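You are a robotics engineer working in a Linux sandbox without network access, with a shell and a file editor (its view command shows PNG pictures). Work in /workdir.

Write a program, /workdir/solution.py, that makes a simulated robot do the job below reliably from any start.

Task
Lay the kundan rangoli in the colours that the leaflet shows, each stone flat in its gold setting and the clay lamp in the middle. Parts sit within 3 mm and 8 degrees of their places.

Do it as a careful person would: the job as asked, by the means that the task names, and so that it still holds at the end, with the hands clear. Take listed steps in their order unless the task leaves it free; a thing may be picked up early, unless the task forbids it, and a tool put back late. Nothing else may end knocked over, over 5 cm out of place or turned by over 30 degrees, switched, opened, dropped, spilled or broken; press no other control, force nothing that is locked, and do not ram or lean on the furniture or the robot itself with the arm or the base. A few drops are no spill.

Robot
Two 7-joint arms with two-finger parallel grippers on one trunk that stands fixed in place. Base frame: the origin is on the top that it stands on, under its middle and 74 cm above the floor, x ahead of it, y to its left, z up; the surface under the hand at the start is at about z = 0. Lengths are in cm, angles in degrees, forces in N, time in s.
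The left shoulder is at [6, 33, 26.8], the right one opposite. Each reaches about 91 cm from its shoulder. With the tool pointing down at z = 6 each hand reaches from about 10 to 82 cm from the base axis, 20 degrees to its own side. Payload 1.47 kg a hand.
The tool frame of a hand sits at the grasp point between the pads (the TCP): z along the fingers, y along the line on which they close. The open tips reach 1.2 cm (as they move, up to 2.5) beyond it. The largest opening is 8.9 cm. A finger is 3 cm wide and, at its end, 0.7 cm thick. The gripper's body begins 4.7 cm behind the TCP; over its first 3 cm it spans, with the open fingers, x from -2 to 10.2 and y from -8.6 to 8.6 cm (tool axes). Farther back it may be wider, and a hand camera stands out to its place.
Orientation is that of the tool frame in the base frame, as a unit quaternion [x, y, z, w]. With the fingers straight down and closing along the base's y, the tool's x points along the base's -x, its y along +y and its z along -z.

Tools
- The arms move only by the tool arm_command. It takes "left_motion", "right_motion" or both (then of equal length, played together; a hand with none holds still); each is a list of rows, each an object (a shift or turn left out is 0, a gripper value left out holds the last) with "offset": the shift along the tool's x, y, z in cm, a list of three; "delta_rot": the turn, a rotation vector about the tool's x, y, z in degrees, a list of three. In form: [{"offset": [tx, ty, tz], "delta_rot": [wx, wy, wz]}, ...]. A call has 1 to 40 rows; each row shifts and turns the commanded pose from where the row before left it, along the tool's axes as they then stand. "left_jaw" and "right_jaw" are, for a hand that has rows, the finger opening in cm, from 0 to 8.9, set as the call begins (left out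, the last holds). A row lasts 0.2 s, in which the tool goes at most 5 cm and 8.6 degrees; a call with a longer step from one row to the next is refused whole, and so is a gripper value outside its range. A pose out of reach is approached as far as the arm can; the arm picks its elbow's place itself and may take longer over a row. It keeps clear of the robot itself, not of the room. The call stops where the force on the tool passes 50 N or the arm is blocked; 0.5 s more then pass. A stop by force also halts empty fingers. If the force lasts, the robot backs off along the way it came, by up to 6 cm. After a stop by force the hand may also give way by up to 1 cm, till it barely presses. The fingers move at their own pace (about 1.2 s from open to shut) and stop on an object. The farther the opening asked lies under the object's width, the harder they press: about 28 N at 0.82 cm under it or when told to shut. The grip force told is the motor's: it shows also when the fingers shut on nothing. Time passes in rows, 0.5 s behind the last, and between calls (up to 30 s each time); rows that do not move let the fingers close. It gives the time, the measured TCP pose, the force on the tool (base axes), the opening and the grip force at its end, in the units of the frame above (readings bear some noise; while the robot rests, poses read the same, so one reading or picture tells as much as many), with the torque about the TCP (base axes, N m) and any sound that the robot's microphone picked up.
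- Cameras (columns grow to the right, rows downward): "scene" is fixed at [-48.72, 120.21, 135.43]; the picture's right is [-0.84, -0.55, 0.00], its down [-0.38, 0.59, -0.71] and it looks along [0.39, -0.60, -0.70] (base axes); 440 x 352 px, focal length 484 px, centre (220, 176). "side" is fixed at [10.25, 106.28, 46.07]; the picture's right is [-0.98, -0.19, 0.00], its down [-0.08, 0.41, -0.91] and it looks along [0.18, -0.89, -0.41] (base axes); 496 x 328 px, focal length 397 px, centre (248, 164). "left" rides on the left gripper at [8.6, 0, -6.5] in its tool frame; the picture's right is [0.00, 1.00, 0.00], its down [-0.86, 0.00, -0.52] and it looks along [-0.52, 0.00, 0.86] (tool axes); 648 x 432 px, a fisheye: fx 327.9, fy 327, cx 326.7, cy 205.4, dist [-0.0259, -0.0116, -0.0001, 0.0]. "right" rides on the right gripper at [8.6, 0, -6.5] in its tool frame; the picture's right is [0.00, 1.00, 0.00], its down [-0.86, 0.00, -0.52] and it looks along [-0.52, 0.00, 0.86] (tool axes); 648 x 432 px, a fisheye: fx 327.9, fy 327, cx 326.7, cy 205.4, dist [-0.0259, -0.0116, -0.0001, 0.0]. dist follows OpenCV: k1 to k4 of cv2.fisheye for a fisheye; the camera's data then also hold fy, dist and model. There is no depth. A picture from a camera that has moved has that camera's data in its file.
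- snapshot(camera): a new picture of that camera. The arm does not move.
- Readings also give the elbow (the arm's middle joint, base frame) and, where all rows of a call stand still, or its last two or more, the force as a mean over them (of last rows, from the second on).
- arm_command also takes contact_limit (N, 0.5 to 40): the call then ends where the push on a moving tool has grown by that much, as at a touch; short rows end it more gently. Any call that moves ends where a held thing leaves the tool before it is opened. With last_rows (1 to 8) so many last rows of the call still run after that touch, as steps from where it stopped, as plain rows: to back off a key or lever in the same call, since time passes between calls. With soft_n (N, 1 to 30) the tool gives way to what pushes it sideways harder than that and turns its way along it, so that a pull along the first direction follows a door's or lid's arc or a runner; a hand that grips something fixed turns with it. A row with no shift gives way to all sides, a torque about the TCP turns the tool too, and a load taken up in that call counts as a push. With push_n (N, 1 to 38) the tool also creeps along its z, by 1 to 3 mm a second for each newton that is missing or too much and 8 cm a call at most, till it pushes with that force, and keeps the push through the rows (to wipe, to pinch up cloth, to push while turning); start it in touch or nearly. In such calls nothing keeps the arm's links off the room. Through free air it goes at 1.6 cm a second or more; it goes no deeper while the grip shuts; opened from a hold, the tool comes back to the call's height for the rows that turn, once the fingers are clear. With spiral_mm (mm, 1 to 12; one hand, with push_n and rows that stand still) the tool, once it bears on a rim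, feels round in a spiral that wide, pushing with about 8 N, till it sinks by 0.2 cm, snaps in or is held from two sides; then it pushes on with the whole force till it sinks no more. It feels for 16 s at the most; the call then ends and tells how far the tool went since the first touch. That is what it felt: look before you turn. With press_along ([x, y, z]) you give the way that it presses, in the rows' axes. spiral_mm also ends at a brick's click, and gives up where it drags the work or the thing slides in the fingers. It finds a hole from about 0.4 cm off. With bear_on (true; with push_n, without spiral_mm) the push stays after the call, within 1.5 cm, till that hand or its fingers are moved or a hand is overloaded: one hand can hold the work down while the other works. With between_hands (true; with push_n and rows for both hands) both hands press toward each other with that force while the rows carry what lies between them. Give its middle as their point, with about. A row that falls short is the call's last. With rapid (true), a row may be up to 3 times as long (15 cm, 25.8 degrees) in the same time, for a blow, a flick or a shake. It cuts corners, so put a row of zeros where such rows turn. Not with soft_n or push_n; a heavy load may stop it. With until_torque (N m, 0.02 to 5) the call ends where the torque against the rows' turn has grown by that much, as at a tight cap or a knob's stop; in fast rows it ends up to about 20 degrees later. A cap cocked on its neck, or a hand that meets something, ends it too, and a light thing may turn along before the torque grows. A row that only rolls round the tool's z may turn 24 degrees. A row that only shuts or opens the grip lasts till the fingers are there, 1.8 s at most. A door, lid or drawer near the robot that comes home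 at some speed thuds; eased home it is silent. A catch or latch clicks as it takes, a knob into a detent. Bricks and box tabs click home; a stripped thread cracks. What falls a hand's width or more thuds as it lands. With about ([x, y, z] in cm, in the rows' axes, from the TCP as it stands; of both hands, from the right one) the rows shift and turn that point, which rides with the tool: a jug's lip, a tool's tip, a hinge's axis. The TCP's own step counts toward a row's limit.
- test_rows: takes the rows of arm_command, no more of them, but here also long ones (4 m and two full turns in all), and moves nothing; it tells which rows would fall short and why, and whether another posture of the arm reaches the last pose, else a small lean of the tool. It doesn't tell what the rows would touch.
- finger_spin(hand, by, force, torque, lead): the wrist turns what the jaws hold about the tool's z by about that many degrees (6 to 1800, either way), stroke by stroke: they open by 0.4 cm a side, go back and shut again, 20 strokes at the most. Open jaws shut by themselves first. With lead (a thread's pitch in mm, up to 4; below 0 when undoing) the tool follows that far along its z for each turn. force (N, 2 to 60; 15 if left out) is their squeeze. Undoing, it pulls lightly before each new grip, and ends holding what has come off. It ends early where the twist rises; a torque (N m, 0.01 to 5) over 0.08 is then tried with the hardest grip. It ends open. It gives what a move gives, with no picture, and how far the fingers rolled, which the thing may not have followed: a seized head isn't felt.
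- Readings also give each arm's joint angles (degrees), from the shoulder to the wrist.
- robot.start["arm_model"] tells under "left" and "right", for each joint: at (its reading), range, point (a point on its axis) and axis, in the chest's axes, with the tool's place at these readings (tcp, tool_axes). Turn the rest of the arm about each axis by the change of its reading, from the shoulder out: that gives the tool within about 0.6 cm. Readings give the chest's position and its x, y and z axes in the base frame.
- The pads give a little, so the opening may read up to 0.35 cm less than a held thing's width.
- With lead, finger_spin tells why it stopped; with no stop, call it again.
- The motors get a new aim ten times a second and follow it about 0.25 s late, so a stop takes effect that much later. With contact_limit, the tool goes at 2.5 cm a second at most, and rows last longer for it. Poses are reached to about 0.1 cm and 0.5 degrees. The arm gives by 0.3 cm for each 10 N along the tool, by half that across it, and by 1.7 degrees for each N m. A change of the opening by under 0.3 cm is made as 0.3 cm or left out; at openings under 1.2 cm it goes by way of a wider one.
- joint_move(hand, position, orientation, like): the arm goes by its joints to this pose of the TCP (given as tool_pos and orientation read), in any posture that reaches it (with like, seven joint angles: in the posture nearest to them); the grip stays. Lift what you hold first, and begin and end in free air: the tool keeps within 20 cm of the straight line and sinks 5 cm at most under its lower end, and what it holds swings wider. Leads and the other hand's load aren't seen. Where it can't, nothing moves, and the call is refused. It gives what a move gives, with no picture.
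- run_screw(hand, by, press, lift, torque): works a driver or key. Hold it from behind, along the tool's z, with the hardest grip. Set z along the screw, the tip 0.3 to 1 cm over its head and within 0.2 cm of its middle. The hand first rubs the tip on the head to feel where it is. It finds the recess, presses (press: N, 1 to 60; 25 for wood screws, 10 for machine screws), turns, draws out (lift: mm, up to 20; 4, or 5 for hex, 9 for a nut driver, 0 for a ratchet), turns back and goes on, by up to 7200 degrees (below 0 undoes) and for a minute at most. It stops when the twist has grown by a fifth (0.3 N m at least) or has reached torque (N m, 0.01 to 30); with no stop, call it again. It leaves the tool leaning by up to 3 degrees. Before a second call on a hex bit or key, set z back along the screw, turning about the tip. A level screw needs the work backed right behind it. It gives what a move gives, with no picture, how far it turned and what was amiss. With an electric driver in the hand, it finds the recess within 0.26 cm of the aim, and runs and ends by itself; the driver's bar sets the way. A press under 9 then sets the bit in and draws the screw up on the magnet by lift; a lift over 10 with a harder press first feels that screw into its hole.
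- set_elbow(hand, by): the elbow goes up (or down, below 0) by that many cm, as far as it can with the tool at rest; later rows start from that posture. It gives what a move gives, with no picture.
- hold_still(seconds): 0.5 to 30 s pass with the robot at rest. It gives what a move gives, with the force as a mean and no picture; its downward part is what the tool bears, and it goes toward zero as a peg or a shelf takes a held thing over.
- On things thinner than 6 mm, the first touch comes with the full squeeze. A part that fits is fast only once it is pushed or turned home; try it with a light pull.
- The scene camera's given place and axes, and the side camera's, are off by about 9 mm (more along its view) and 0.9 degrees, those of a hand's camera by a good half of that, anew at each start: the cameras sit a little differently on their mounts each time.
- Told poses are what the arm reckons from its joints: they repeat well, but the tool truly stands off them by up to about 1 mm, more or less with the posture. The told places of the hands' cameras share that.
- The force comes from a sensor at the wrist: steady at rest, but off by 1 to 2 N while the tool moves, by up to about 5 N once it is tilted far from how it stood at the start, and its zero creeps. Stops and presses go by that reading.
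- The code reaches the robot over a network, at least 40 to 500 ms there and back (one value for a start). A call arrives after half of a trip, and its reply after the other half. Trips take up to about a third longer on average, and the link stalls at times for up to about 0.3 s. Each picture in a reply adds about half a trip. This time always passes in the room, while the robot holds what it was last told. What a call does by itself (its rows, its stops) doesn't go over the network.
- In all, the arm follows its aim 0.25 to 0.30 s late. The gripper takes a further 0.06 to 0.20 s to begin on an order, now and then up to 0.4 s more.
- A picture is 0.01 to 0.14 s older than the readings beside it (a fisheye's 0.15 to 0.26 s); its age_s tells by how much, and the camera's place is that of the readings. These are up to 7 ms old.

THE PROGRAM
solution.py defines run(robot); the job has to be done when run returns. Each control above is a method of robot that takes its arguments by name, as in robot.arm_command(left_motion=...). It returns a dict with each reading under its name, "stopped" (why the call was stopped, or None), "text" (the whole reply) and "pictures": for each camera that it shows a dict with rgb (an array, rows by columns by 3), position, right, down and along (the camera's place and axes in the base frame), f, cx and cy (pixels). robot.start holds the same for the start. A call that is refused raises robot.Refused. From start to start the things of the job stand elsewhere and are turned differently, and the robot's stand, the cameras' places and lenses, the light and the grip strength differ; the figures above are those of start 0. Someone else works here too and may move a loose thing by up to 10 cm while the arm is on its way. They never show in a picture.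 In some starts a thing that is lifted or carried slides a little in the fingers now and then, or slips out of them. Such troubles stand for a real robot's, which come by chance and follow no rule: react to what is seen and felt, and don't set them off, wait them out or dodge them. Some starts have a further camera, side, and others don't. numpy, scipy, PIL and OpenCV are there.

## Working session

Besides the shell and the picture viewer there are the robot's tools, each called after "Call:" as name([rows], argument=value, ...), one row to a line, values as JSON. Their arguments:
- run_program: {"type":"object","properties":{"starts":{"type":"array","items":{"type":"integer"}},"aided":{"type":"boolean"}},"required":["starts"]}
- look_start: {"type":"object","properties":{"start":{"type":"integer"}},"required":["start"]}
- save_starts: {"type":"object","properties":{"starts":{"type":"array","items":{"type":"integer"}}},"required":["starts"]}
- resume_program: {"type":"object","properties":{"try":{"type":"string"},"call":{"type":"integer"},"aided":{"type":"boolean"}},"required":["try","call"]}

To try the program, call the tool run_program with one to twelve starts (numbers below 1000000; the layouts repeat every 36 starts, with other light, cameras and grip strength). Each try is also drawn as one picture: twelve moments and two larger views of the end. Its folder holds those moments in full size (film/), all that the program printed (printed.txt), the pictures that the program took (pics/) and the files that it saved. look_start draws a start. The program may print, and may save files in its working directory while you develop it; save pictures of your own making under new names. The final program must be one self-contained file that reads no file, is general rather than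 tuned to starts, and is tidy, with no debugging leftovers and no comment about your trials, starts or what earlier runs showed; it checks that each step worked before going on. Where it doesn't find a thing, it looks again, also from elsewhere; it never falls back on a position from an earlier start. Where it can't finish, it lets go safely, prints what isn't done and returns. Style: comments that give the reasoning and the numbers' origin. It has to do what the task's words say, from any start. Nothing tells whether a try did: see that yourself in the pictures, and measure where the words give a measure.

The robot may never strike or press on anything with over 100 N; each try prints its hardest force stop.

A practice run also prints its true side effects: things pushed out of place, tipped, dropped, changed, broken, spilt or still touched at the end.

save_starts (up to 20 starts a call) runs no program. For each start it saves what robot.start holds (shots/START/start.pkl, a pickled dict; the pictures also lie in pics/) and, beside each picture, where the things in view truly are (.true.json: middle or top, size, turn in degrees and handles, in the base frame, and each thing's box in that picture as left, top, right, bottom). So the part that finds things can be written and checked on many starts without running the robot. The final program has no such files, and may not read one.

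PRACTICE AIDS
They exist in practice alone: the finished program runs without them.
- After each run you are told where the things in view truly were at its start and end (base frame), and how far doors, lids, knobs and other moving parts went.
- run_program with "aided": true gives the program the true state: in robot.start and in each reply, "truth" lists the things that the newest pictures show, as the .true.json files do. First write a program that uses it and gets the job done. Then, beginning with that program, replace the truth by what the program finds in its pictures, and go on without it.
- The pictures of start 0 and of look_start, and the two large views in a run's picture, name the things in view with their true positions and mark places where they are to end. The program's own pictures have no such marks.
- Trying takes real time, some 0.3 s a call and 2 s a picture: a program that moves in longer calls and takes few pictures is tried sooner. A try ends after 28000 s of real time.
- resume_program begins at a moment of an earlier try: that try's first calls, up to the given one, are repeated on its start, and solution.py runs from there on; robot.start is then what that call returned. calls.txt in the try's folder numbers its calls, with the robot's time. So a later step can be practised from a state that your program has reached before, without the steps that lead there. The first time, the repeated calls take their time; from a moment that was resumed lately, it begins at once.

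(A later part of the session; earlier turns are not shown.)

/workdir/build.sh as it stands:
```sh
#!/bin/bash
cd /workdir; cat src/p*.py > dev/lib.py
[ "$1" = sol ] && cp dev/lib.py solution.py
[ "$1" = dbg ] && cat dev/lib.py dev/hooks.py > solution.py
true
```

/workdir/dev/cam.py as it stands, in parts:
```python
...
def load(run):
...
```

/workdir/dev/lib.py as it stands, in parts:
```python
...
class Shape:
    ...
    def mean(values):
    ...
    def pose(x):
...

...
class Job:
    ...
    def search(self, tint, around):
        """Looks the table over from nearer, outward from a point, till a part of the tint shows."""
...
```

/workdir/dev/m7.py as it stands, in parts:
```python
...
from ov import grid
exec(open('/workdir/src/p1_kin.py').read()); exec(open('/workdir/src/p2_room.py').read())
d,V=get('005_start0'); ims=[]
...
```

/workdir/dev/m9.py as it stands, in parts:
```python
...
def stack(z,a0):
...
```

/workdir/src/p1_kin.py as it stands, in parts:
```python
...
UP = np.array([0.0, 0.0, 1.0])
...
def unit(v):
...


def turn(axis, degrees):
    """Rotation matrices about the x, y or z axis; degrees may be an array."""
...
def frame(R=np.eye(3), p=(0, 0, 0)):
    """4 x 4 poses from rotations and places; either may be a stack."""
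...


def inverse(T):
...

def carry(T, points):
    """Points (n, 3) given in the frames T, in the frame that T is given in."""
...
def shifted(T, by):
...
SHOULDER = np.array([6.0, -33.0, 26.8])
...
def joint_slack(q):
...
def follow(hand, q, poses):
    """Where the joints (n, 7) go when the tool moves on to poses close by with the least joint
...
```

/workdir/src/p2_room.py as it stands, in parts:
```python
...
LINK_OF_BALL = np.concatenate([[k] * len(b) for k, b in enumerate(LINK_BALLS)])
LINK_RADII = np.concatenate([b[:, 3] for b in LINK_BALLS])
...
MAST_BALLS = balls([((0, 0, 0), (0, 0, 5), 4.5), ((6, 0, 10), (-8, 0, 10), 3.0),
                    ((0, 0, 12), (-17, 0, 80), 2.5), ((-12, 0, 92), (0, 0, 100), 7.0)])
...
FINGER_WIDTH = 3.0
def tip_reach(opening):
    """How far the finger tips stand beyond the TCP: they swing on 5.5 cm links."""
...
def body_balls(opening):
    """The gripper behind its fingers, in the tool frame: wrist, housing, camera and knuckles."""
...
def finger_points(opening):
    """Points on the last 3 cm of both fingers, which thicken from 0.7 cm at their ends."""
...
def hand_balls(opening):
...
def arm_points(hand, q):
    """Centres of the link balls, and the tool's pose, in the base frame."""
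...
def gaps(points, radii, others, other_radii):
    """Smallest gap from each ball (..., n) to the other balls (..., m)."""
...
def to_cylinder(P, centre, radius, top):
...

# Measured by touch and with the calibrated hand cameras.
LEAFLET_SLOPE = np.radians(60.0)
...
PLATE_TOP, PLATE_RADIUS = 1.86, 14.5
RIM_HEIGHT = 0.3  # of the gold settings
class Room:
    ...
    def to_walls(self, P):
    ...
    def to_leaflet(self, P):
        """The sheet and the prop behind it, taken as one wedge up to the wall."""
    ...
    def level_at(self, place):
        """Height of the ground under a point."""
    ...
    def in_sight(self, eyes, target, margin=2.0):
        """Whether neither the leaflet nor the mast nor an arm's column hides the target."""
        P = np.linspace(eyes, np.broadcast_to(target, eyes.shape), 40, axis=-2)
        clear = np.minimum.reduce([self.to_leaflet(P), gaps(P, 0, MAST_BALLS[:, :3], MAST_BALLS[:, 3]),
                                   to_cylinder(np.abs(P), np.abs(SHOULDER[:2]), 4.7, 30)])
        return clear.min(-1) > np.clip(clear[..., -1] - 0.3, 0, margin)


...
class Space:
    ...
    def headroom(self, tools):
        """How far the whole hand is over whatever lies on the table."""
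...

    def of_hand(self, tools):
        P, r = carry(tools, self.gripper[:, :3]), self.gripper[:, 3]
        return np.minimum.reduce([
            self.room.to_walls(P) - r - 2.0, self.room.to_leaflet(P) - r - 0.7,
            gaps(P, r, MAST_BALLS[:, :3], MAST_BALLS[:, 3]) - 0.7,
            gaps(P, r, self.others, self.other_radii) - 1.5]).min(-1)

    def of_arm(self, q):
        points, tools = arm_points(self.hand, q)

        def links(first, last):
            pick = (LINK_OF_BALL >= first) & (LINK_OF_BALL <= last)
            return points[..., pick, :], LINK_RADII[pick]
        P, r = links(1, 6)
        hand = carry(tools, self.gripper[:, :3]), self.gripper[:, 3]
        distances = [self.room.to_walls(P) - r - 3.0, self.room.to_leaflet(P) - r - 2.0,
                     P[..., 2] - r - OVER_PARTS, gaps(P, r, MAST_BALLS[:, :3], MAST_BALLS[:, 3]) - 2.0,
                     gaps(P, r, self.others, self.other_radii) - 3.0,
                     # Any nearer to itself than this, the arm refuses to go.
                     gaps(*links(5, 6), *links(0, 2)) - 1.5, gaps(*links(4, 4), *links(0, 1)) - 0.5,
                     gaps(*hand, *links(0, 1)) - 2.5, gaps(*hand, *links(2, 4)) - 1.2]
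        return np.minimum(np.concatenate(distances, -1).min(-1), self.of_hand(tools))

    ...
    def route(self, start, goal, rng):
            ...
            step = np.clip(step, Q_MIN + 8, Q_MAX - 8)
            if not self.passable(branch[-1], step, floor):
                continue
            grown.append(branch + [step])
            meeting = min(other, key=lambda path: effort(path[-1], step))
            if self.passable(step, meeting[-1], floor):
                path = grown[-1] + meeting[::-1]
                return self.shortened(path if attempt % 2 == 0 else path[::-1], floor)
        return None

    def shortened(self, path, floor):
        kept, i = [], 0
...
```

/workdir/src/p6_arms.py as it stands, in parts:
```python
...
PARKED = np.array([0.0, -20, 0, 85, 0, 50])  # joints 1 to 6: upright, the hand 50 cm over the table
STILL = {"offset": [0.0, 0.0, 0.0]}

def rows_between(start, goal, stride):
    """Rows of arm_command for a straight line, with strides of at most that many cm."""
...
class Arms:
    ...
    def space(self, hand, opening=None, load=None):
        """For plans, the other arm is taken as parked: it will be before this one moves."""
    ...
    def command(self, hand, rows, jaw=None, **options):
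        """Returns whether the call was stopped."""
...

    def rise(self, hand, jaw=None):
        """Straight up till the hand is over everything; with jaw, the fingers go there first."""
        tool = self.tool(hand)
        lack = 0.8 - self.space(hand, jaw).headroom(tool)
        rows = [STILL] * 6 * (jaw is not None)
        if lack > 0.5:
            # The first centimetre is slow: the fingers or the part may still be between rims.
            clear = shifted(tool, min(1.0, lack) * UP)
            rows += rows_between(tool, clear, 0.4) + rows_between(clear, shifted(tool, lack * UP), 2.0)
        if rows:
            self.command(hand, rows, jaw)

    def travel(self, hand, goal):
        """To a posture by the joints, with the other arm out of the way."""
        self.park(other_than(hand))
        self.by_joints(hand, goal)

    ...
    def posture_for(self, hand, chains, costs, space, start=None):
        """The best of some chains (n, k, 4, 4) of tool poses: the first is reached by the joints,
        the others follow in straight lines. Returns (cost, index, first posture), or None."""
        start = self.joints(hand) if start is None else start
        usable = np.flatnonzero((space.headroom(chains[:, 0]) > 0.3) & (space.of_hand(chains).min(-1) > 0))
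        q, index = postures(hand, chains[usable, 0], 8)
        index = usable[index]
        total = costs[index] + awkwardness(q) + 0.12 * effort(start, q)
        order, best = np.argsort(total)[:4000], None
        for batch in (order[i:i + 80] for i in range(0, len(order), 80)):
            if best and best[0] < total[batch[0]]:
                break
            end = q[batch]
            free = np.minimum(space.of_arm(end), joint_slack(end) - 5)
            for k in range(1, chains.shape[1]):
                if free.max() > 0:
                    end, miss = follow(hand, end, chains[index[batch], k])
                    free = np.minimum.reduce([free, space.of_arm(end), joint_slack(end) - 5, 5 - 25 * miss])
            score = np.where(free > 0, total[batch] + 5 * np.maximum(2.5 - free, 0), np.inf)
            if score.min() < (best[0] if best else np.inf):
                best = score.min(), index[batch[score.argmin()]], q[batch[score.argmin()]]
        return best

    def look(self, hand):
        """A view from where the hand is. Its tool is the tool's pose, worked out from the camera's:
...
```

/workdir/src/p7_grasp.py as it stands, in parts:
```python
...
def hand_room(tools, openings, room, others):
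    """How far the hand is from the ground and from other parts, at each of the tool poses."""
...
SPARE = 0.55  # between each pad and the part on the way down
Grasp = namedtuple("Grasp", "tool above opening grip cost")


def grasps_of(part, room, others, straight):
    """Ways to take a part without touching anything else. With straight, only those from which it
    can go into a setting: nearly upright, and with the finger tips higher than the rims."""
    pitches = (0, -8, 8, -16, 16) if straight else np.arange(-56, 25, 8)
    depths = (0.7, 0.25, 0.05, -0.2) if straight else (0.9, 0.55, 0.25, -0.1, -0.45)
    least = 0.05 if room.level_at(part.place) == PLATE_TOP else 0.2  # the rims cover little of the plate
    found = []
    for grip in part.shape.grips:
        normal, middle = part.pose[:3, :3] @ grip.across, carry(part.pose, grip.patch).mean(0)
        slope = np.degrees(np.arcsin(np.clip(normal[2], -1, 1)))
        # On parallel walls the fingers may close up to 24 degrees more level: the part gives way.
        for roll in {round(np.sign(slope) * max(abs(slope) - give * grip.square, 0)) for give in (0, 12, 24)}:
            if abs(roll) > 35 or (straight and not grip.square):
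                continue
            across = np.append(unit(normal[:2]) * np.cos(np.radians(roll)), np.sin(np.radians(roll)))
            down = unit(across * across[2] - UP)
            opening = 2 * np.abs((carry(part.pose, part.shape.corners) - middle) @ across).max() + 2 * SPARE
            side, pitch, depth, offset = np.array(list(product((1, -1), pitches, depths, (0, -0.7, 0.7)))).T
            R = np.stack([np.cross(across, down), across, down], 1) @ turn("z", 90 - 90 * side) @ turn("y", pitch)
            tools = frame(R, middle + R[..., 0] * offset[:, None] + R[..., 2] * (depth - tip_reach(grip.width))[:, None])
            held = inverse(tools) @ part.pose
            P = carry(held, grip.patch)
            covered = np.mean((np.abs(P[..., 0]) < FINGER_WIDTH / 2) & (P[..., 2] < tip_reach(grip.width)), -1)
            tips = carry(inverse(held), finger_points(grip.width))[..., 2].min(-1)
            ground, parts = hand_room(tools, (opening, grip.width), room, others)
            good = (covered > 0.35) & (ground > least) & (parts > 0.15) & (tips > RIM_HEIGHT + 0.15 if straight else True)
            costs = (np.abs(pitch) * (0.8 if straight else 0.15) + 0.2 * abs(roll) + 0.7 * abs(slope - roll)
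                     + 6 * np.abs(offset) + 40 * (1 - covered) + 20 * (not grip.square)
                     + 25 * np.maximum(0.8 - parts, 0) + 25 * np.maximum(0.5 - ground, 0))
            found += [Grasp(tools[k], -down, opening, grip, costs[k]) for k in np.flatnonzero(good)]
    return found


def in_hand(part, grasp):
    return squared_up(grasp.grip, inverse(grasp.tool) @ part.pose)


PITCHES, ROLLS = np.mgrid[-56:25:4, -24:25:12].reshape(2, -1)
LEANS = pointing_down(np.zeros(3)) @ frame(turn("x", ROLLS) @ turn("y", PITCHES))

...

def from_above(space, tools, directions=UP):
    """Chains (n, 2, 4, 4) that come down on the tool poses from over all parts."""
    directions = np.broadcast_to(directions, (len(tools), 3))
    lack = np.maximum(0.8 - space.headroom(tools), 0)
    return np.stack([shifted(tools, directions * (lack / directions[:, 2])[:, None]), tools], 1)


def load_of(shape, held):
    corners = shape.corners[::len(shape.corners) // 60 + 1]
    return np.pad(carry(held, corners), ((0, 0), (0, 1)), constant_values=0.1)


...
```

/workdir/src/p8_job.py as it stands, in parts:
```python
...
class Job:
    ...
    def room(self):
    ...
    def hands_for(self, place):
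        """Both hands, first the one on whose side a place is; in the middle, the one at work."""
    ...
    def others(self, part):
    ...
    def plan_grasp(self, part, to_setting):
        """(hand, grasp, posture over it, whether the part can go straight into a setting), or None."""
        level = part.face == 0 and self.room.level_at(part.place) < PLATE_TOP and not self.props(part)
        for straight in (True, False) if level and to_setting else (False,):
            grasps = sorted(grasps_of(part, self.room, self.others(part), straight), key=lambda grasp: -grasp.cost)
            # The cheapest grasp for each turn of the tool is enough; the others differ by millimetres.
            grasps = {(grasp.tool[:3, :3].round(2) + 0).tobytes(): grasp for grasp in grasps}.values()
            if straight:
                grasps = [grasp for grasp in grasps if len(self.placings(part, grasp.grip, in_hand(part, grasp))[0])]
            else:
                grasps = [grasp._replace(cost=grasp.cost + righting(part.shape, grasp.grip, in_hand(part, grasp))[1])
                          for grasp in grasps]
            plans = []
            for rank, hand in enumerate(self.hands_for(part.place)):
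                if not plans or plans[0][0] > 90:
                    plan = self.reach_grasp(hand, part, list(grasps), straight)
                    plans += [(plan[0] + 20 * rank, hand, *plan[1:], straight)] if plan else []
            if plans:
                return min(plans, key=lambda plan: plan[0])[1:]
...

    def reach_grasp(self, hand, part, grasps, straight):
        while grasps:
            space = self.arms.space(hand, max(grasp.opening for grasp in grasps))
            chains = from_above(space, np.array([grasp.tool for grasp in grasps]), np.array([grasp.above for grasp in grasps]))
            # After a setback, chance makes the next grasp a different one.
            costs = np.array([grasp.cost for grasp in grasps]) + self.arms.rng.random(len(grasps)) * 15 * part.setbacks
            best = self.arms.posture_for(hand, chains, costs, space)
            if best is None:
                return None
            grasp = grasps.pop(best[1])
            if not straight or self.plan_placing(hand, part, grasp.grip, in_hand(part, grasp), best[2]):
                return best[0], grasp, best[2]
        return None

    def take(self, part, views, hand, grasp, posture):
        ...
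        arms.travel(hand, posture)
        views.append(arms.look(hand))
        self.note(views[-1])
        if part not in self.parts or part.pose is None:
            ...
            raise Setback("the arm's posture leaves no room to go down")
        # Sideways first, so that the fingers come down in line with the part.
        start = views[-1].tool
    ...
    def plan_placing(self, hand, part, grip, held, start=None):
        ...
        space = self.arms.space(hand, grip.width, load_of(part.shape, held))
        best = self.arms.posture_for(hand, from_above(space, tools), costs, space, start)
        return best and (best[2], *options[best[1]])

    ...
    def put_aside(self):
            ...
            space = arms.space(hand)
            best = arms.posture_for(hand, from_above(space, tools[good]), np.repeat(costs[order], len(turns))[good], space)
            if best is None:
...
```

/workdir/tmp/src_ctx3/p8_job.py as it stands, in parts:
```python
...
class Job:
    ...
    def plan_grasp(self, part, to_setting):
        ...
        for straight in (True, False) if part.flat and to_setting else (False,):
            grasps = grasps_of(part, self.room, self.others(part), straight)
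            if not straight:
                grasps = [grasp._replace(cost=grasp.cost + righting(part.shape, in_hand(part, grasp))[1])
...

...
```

```bash
cd /workdir/dev && cat > j5.py <<'E'
from dv import *
import re
out,moves=pickle.load(open('/workdir/runs/009_start7/probe.pkl','rb'))
G=hand_balls(4.2); nb=len(body_balls(4.2))
kind=np.array(['finger' if i>=nb else 'cam' if g[0]>3 else 'knuckle' if abs(g[1])>2.5 and g[3]<1.4 else 'housing' if g[3]==2.3 else 'wrist' for i,g in enumerate(G)])
ok=[];bad=[]
for q,T,d,n,txt in out:
    m=re.search(r'row (\d+)[^(]*\((?:row \d+: )?([^;)]*)',txt); k=int(m.group(1)) if m else n+1
    qq=q; hist=[]
    for i in range(1,min(k,n)+1): qq=follow('right',qq,shifted(T,d*.4*i))[0]; hist.append(qq)
    if m: bad.append(hist[-1]); ok+=hist[:-1]
    else: ok+=hist
def col(q,k):
    pts,tool=arm_points('right',q); g=carry(tool,G[:,:3]); d=gaps(g,G[:,3],pts[LINK_OF_BALL==k],LINK_RADII[LINK_OF_BALL==k])
    return {n:d[kind==n].min() for n in set(kind)},tool
for k in (0,1):
  O=[col(q,k)[0] for q in ok]; print('link',k,'ok min/1%',{str(n):np.percentile([o[n] for o in O],[0,.3,1]).round(1).tolist() for n in O[0]})
B=[]
for q in bad:
    d,tool=col(q,0); d1,_=col(q,1); n=min(d,key=d.get)
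    if d[n]<3.6 and min(d1.values())>2.5: B.append((n,round(d[n],1),round(d['finger'],1),round(tool[2,3],1),round(np.linalg.norm(tool[:2,3]-[6,-33]),1)))
for n in set(kind): print(n,[tuple(map(float,b[1:])) for b in sorted(B) if b[0]==n][::2])
E
python3 j5.py | cut -c1-900
```

```text
link 0 ok min/1% {'cam': [0.8, 1.3, 1.6], 'knuckle': [1.2, 1.5, 1.8], 'housing': [2.1, 2.7, 3.0], 'finger': [1.7, 2.3, 2.6], 'wrist': [1.9, 2.1, 2.5]}
link 1 ok min/1% {'cam': [0.2, 0.8, 1.2], 'knuckle': [1.2, 2.2, 2.5], 'housing': [2.0, 2.7, 3.1], 'finger': [3.9, 4.7, 5.2], 'wrist': [-1.2, -0.3, 0.3]}
cam [(1.0, 5.8, 2.8, 13.5), (1.4, 6.2, 2.8, 13.9), (1.5, 7.5, 8.0, 15.6), (1.6, 3.2, 4.2, 11.5), (1.8, 9.4, 4.7, 16.7), (2.0, 4.6, 2.6, 12.7), (2.4, 11.8, 9.7, 19.7), (3.3, 4.8, 4.3, 13.2)]
knuckle [(1.1, 3.5, 5.4, 11.9), (1.2, 4.4, 7.6, 12.9), (1.4, 2.6, 9.1, 11.0), (1.7, 3.5, 8.2, 11.9), (1.8, 5.4, 3.9, 13.8), (1.9, 5.7, 4.4, 14.2), (2.0, 3.8, 7.3, 12.2), (2.0, 4.7, 10.4, 13.3), (2.1, 2.5, 9.1, 11.1), (2.1, 4.6, 8.7, 13.0), (2.1, 5.7, 6.6, 14.3), (2.2, 5.0, 5.7, 13.4), (2.3, 5.5, 4.7, 13.9), (2.4, 3.2, 6.0, 11.7), (2.5, 4.1, 0.8, 12.4), (2.5, 6.1, 4.8, 14.5), (2.8, 4.3, 9.3, 12.5), (2.9, 6.1, 4.9, 14.4), (3.5, 6.4, 2.6, 15.5)]
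housing [(2.4, 3.5, 5.3, 11.6)]
finger [(1.5, 1.5, 5.8, 9.4), (1.7, 1.7, 7.5, 10.2), (1.8, 1.8, 7.5, 9.4), (2.1, 2.1, 7.2, 10.6), (2.3, 2.3, 7.0, 10.5), (2.3, 2.3, 10.8, 10.9), (2.5, 2.5, 6.0, 10.5), (2.7, 2.7, 10.7, 10.8), (3.1, 3.1, 9.7, 10.8), (3.2, 3.2, 2.1, 11.2), (3.2, 3.2, 10.6, 11.2), (3.4, 3.4, 6.3, 11.4)]
wrist [(2.0, 4.0, 0.4, 9.9), (2.4, 3.9, 5.1, 12.9), (2.6, 4.6, -0.5, 10.6), (3.4, 9.2, 7.8, 16.4)]
```

```bash
cd /workdir && cat > dev/ed.py <<'E'
def sub(f,a,b,n=1):
    f='/workdir/src/'+f; s=open(f).read(); assert s.count(a)>=1,(f,a); assert n==0 or s.count(a)==n,(f,a,s.count(a)); open(f,'w').write(s.replace(a,b))
def cut(f,a,b,new):
    f='/workdir/src/'+f; s=open(f).read(); i=s.index(a); j=s.index(b,i) if b else len(s); open(f,'w').write(s[:i]+new+s[j:])
E
cd dev && python3 - <<'E'
from ed import *
cut('p2_room.py','    def of_hand(','    def of_arm','''    def way_down(self, tools):
        """Chains (..., 3, 4, 4) that come down on the tool poses from over all parts: first along
        the fingers, which keeps clear of tall things, and the last 2.8 cm as steeply as they fit."""
        across, ahead = tools[..., :3, 1], tools[..., :3, 2]
        up = UP - across * across[..., 2:]
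        lack = np.maximum(0.8 - self.headroom(tools), 0)[..., None]
        near = shifted(tools, up * np.minimum(lack, 2.8) / np.maximum(up[..., 2:], 0.4))
        far = shifted(near, ahead * np.maximum(lack - 2.8, 0) / np.minimum(ahead[..., 2:], -0.4))
        return np.stack([far, near, tools], -3)

    def of_hand(self, tools):
        P, r = carry(tools, self.gripper[:, :3]), self.gripper[:, 3]
        return np.minimum.reduce([
            self.room.to_walls(P) - r - 2.0, self.room.to_leaflet(P) - r - 0.7,
            gaps(P, r, MAST_BALLS[:, :3], MAST_BALLS[:, 3]) - 0.7, to_columns(P) - r - 1.8,
            gaps(P, r, self.others, self.other_radii) - 1.5]).min(-1)

''')
sub('p2_room.py','''# Measured by touch and''','''def to_columns(P):
    return to_cylinder(np.abs(P), np.abs(SHOULDER[:2]), 4.7, SHOULDER[2])


# Measured by touch and''')
sub('p2_room.py','''        clear = np.minimum.reduce([self.to_leaflet(P), gaps(P, 0, MAST_BALLS[:, :3], MAST_BALLS[:, 3]),
                                   to_cylinder(np.abs(P), np.abs(SHOULDER[:2]), 4.7, 30)])''','''        clear = np.minimum.reduce([self.to_leaflet(P), gaps(P, 0, MAST_BALLS[:, :3], MAST_BALLS[:, 3]), to_columns(P)])''')
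cut('p6_arms.py','    def rise(','    def travel(','''    def rise(self, hand, jaw=None):
        """Back up till the hand is over everything; with jaw, the fingers go there first."""
        far, near, tool = self.space(hand, jaw).way_down(self.tool(hand))
        rows = [STILL] * 6 * (jaw is not None)
        if far[2, 3] - tool[2, 3] > 0.5:
            rows += rows_between(tool, near, 0.6) + rows_between(near, far, 2.0)
        if rows:
            self.command(hand, rows, jaw)

''')
sub('p6_arms.py','''                if free.max() > 0:''','''                if free.max() > -SQUEEZE:''')
sub('p6_arms.py','''            score = np.where(free > 0, total[batch] + 5 * np.maximum(2.5 - free, 0), np.inf)''','''            score = np.where(free > -SQUEEZE, total[batch] + 5 * np.maximum(2.5 - free, 0) + 100 * np.maximum(-free, 0), np.inf)''')
sub('p6_arms.py','''joint_slack(end) - 5, 5 - 25 * miss])''','''joint_slack(end) - 5, 5 - 30 * miss])''')
sub('p6_arms.py','''STILL = {''','''SQUEEZE = 0.7  # of the arm's margins may be given up where nothing else reaches
STILL = {''')
cut('p7_grasp.py','def from_above(','def load_of','')
sub('p7_grasp.py','"tool above opening grip cost"','"tool opening grip cost"')
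cut('p7_grasp.py','def grasps_of(','def in_hand','''def grasps_of(part, room, others, straight):
    """Ways to take a part without touching anything else. With straight, only those from which it
    can go into a setting: nearly upright, and with the finger tips higher than the rims."""
    pitches = (0, -8, 8, -16, 16) if straight else np.arange(-56, 25, 8)
    depths = (0.7, 0.25, 0.05, -0.2) if straight else (0.9, 0.55, 0.25, 0, -0.2, -0.4, -0.6, -0.9)
    choices = (1, -1), pitches, (0, -0.9, 0.9), depths
    side, pitch, offset, depth = np.array(list(product(*choices))).T
    least = 0.05 if room.level_at(part.place) == PLATE_TOP else 0.15  # the rims cover little of the plate
    found = []
    for grip in part.shape.grips:
        normal, middle = part.pose[:3, :3] @ grip.across, carry(part.pose, grip.patch).mean(0)
        slope = np.degrees(np.arcsin(np.clip(normal[2], -1, 1)))
        # The fingers may close up to 24 degrees off the normal of parallel walls: the part gives way.
        for give in (0, -12, 12, -24, 24) if grip.square and not straight else (0,):
            roll = slope + give
            if abs(roll) > 37 or (straight and not grip.square):
                continue
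            across = np.append(unit(normal[:2]) * np.cos(np.radians(roll)), np.sin(np.radians(roll)))
            down = unit(across * across[2] - UP)
            opening = 2 * np.abs((carry(part.pose, part.shape.corners) - middle) @ across).max() + 2 * SPARE
            R = np.stack([np.cross(across, down), across, down], 1) @ turn("z", 90 - 90 * side) @ turn("y", pitch)
            tools = frame(R, middle + R[..., 0] * offset[:, None] + R[..., 2] * (depth - tip_reach(grip.width))[:, None])
            held = inverse(tools) @ part.pose
            P = carry(held, grip.patch)
            covered = np.mean((np.abs(P[..., 0]) < FINGER_WIDTH / 2) & (P[..., 2] < tip_reach(grip.width)), -1)
            tips = carry(inverse(held), finger_points(grip.width))[..., 2].min(-1)
            ground, parts = hand_room(tools, (opening, grip.width), room, others)
            good = (covered > 0.35) & (tips > RIM_HEIGHT + 0.15) if straight else covered > 0.2
            costs = (np.abs(pitch) * (0.8 if straight else 0.15) + 0.2 * abs(roll) + 0.9 * abs(give) + 5 * np.abs(offset)
                     + 40 * (1 - covered) + 300 * np.maximum(0.4 - covered, 0) + 20 * (not grip.square)
                     + 25 * np.maximum(0.8 - parts, 0) + 25 * np.maximum(0.5 - ground, 0))
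            costs = np.where(good & (ground > least) & (parts > 0.15), costs, np.inf)
            # The best depth of each is enough.
            best = np.arange(0, len(costs), len(depths)) + costs.reshape(-1, len(depths)).argmin(1)
            found += [Grasp(tools[k], opening, grip, costs[k]) for k in best if costs[k] < np.inf]
    return found


''')
f='p8_job.py'
cut(f,'            grasps = sorted(grasps_of','            if straight:','            grasps = grasps_of(part, self.room, self.others(part), straight)\n')
sub(f,'''            space = self.arms.space(hand, max(grasp.opening for grasp in grasps))
            chains = from_above(space, np.array([grasp.tool for grasp in grasps]), np.array([grasp.above for grasp in grasps]))
            # After a setback, chance makes the next grasp a different one.
            costs = np.array([grasp.cost for grasp in grasps]) + self.arms.rng.random(len(grasps)) * 15 * part.setbacks
            best = self.arms.posture_for(hand, chains, costs, space)
            if best is None:
                return None
            grasp = grasps.pop(best[1])
            if not straight or self.plan_placing(hand, part, grasp.grip, in_hand(part, grasp), best[2]):
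                return best[0], grasp, best[2]
        return None
''','''            space = self.arms.space(hand, grasps[0].opening)
            chains = space.way_down(np.array([grasp.tool for grasp in grasps]))
            # After a setback, chance makes the next grasp a different one.
            costs = np.array([grasp.cost for grasp in grasps]) + self.arms.rng.random(len(grasps)) * 15 * part.setbacks
            best = self.arms.posture_for(hand, chains, costs, space)
            if best is None:
                return None
            grasp = grasps.pop(best[1])
            if not straight or self.plan_placing(hand, part, grasp.grip, in_hand(part, grasp), best[2]):
                return best[0], hand, grasp, best[2], straight
        return None
''')
sub(f,'''    def reach_grasp(self, hand, part, grasps, straight):
''','''    def reach_grasp(self, hand, part, grasps, straight):
        """The best of some grasps with one opening for this hand, as (cost, *plan), or None."""
''')
cut(f,'            plans = []\n','        return None\n\n    def reach_grasp','''            best = (np.inf,)
            for rank, hand in enumerate(self.hands_for(part.place)):
                for opening in dict.fromkeys(grasp.opening for grasp in sorted(grasps, key=lambda grasp: grasp.cost)):
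                    group = [grasp._replace(cost=grasp.cost + 25 * rank) for grasp in grasps
                             if grasp.opening == opening and grasp.cost + 50 * rank < best[0]]
                    best = min(best, self.reach_grasp(hand, part, group, straight) or best, key=lambda plan: plan[0])
            if len(best) > 1 and (best[0] < 170 or not straight):
                return best[1:]
''')
sub('p7_grasp.py',"Grasp(tools[k], opening, grip","Grasp(tools[k], round(opening, 1), grip")
cut(f,'        # Sideways first, so','        views.append(arms.look(hand))\n        if stopped','''        _, near, _ = arms.space(hand, grasp.opening).way_down(goal)
        stopped = arms.command(hand, rows_between(views[-1].tool, near, 0.45) + [STILL] + rows_between(near, goal, 0.4),
                               grasp.opening, contact_limit=6)
''')
sub(f,'from_above(space, tools)','space.way_down(tools)')
sub(f,'from_above(space, tools[good])','space.way_down(tools[good])')
E
cd .. && ./build.sh && cd dev && (OMP_NUM_THREADS=1 python3 plan_all.py $(seq 0 17) > ../tmp/pa1.txt 2>&1 & OMP_NUM_THREADS=1 python3 plan_all.py $(seq 18 35) > ../tmp/pa2.txt 2>&1; wait); cat ../tmp/pa1.txt ../tmp/pa2.txt | awk 'length>22' | cut -c1-330
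```

```text
3 (34.5, -3) 5s dro[  7. -20.] t0 v2 r aside c55 tilt32; oct[ 17. -26.] t90 v2 r aside c76 tilt32
4 (34.5, 7) 4s dia[ 53. -18.] t90 v2 r aside c86 tilt27
5 (29.5, 2) 4s oct[13. 43.] t0 v2 l S c46 tilt8
6 (29.5, -3) 4s oct[ 14. -28.] t0 v2 l S c77 tilt16
7 (34.5, 7) 4s dro[38. 50.] t0 v2 l S c56 tilt16; dia[ 16. -29.] t0 v2 l S c51 tilt8
8 (34.5, -3) 5s oct[ 29. -46.] t90 v2 r aside c75 tilt24
9 (34.5, 7) 6s dro[12. 23.] t0 v2 l aside c55 tilt32; dia[ 53. -26.] t90 v2 r aside c91 tilt24
11 (34.5, 12) 5s dia[ 53. -28.] t90 v2 r aside c96 tilt20; oct[44. 50.] t90 v2 l aside c69 tilt40
12 (34.5, 7) 5s dia[ 16. -18.] t90 v2 r aside c91 tilt24; oct[29. 50.] t90 v2 l aside c70 tilt40
13 (34.5, 12) 5s dia[ 43. -32.] t90 v2 r aside c86 tilt27
16 (34.5, -3) 4s dia[ 17. -30.] t90 v2 r aside c99 tilt40
18 (34.5, 7) 5s oct[ 9. -2.] t0 v2 l aside c39 tilt32
20 (34.5, -13) 5s dia[ 58. -31.] t0 v0 None; dia[ 34. -24.] t0 v2 r aside c18 tilt0
21 (34.5, 12) 4s dia[16. 32.] t0 v2 r S c69 tilt16; oct[17. 51.] t90 v2 l aside c75 tilt24
23 (34.5, -3) 4s dia[ 17. -31.] t90 v2 r aside c100 tilt40
24 (34.5, -13) 6s dro[14.  2.] t0 v2 l aside c39 tilt24; oct[  7. -42.] t0 v2 r aside c70 tilt32
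25 (34.5, 17) 5s dro[ 19. -29.] t0 v2 l S c50 tilt8
27 (34.5, -3) 5s dro[ 16. -30.] t0 v2 r aside c93 tilt34
28 (29.5, 2) 5s dia[ 7. -8.] t0 v2 l S c51 tilt8; dia[ 16. -32.] t0 v2 l S c69 tilt16
29 (34.5, -3) 6s dro[15. 39.] t0 v2 l S c52 tilt16; oct[ 15. -44.] t180 v2 r aside c272 tilt24
33 (34.5, 17) 5s dia[ 17. -26.] t0 v2 l S c51 tilt8
34 (34.5, 17) 5s dro[7. 9.] t0 v2 l aside c39 tilt32; oct[30. 60.] t90 v2 l aside c82 tilt0
```

```bash
cd /workdir/dev && python3 - <<'E'
import pickle
P=pickle.load(open('/workdir/tmp/plates.pkl','rb')); P[20]=(34.5,-3); pickle.dump(P,open('/workdir/tmp/plates.pkl','wb'))
E
python3 plan_all.py 20; cd .. && ./build.sh dbg && python3 -c "import ast;ast.parse(open('solution.py').read())" && python3 -m pyflakes dev/lib.py 2>&1 | head
```

```text
20 (34.5, -3) 4s 
python3.13: No module named pyflakes
```

Call:
run_program(starts=[29], aided=true)

```text
start 29: the program ran to its end; ended at 92 s after 49 calls; force stops 0; side effects: none; picture: runs/010_start29/film.png
truly, at the start (base frame, cm): drop stone middle [26.9, -26.5, 1.9], turned -142.0 degrees; drop stone middle [15.0, 38.6, 1.0], turned 3.0 degrees; drop stone middle [40.6, -49.9, 1.0], turned 92.0 degrees; drop stone middle [42.5, 46.4, 1.0], turned 89.0 degrees; drop stone middle [39.7, 34.1, 1.9], turned 91.0 degrees; drop stone middle [14.6, 9.7, 1.0], turned 155.0 degrees; diamond stone middle [25.2, -38.6, 1.9], turned -178.0 degrees; diamond stone middle [42.4, -38.3, 1.9], turned -62.0 degrees; diamond stone middle [49.4, -36.3, 1.9], turned 6.0 degrees; diamond stone middle [49.9, 36.1, 1.9], turned 95.0 degrees; diamond stone middle [47.3, 21.6, 1.9], turned -24.0 degrees; diamond stone middle [31.7, -33.5, 1.9], turned -55.0 degrees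; octagon stone middle [45.1, -30.3, 1.9], turned 81.0 degrees; octagon stone middle [15.2, -44.3, 1.0], turned -148.0 degrees; octagon stone middle [25.1, 24.6, 1.9], turned 5.0 degrees; octagon stone middle [10.6, 21.6, 1.0], turned -92.0 degrees
truly, at the end (base frame, cm): drop stone middle [26.9, -26.5, 1.9], turned -142.0 degrees; drop stone middle [15.0, 38.6, 1.0], turned 3.0 degrees; drop stone middle [40.6, -49.9, 1.0], turned 92.0 degrees; drop stone middle [42.5, 46.4, 1.0], turned 89.0 degrees; drop stone middle [39.7, 34.1, 1.9], turned 91.0 degrees; drop stone middle [14.6, 9.7, 1.0], turned 155.0 degrees; diamond stone middle [25.2, -38.6, 1.9], turned -178.0 degrees; diamond stone middle [42.4, -38.3, 1.9], turned -62.0 degrees; diamond stone middle [49.4, -36.3, 1.9], turned 6.0 degrees; diamond stone middle [49.9, 36.1, 1.9], turned 95.0 degrees; diamond stone middle [47.3, 21.6, 1.9], turned -24.0 degrees; diamond stone middle [31.7, -33.5, 1.9], turned -55.0 degrees; octagon stone middle [45.1, -30.3, 1.9], turned 81.0 degrees; octagon stone middle [15.2, -44.3, 1.0], turned -148.0 degrees; octagon stone middle [25.1, 24.6, 1.9], turned 5.0 degrees; octagon stone middle [10.6, 21.6, 1.0], turned -92.0 degrees
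Traceback (most recent call last):
  File "solution.py", line 1563, in measure
    pose, face, score = lying_pose(views, part.tint, part.place, self.room, self.props(part))
                        ~~~~~~~~~~^^^^^^^^^^^^^^^^^^^^^^^^^^^^^^^^^^^^^^^^^^^^^^^^^^^^^^^^^^^
  File "solution.py", line 1975, in g
    if after: after(r, time.process_time() - c, *a, **k)
              ~~~~~^^^^^^^^^^^^^^^^^^^^^^^^^^^^^^^^^^^^^
  File "solution.py", line 1989, in <lambda>
    _wrap(None, 'lying_pose', after=lambda r, dt, vs, tint, near, room, props: (_S['log'].append(('lying', _S['n'], [v.n for v in vs], tint, near, r)), _p('  lying', tint, [v.n for v in vs], None if r[0] is None else _pp(SHAPE_OF[tint], r[0]), 'face', r[1], 'score %.2f' % r[2], 'props %d' % len(props), 'cpu %.1f' % dt, '' if r[0] is None else _truth(centre_of(SHAPE_OF[tint], r[0])))))
                                                                                                                                                                                                                                                                                                                                                         ~~~~~~^^^^^^^^^^^^^^^^^^^^^^^^^^^^^^^^^
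  File "solution.py", line 1964, in _truth
    t = t['things']
        ~^^^^^^^^^^
TypeError: list indices must be integers or slices, not str
laid 0 setbacks 0 calls 49 real 74
```

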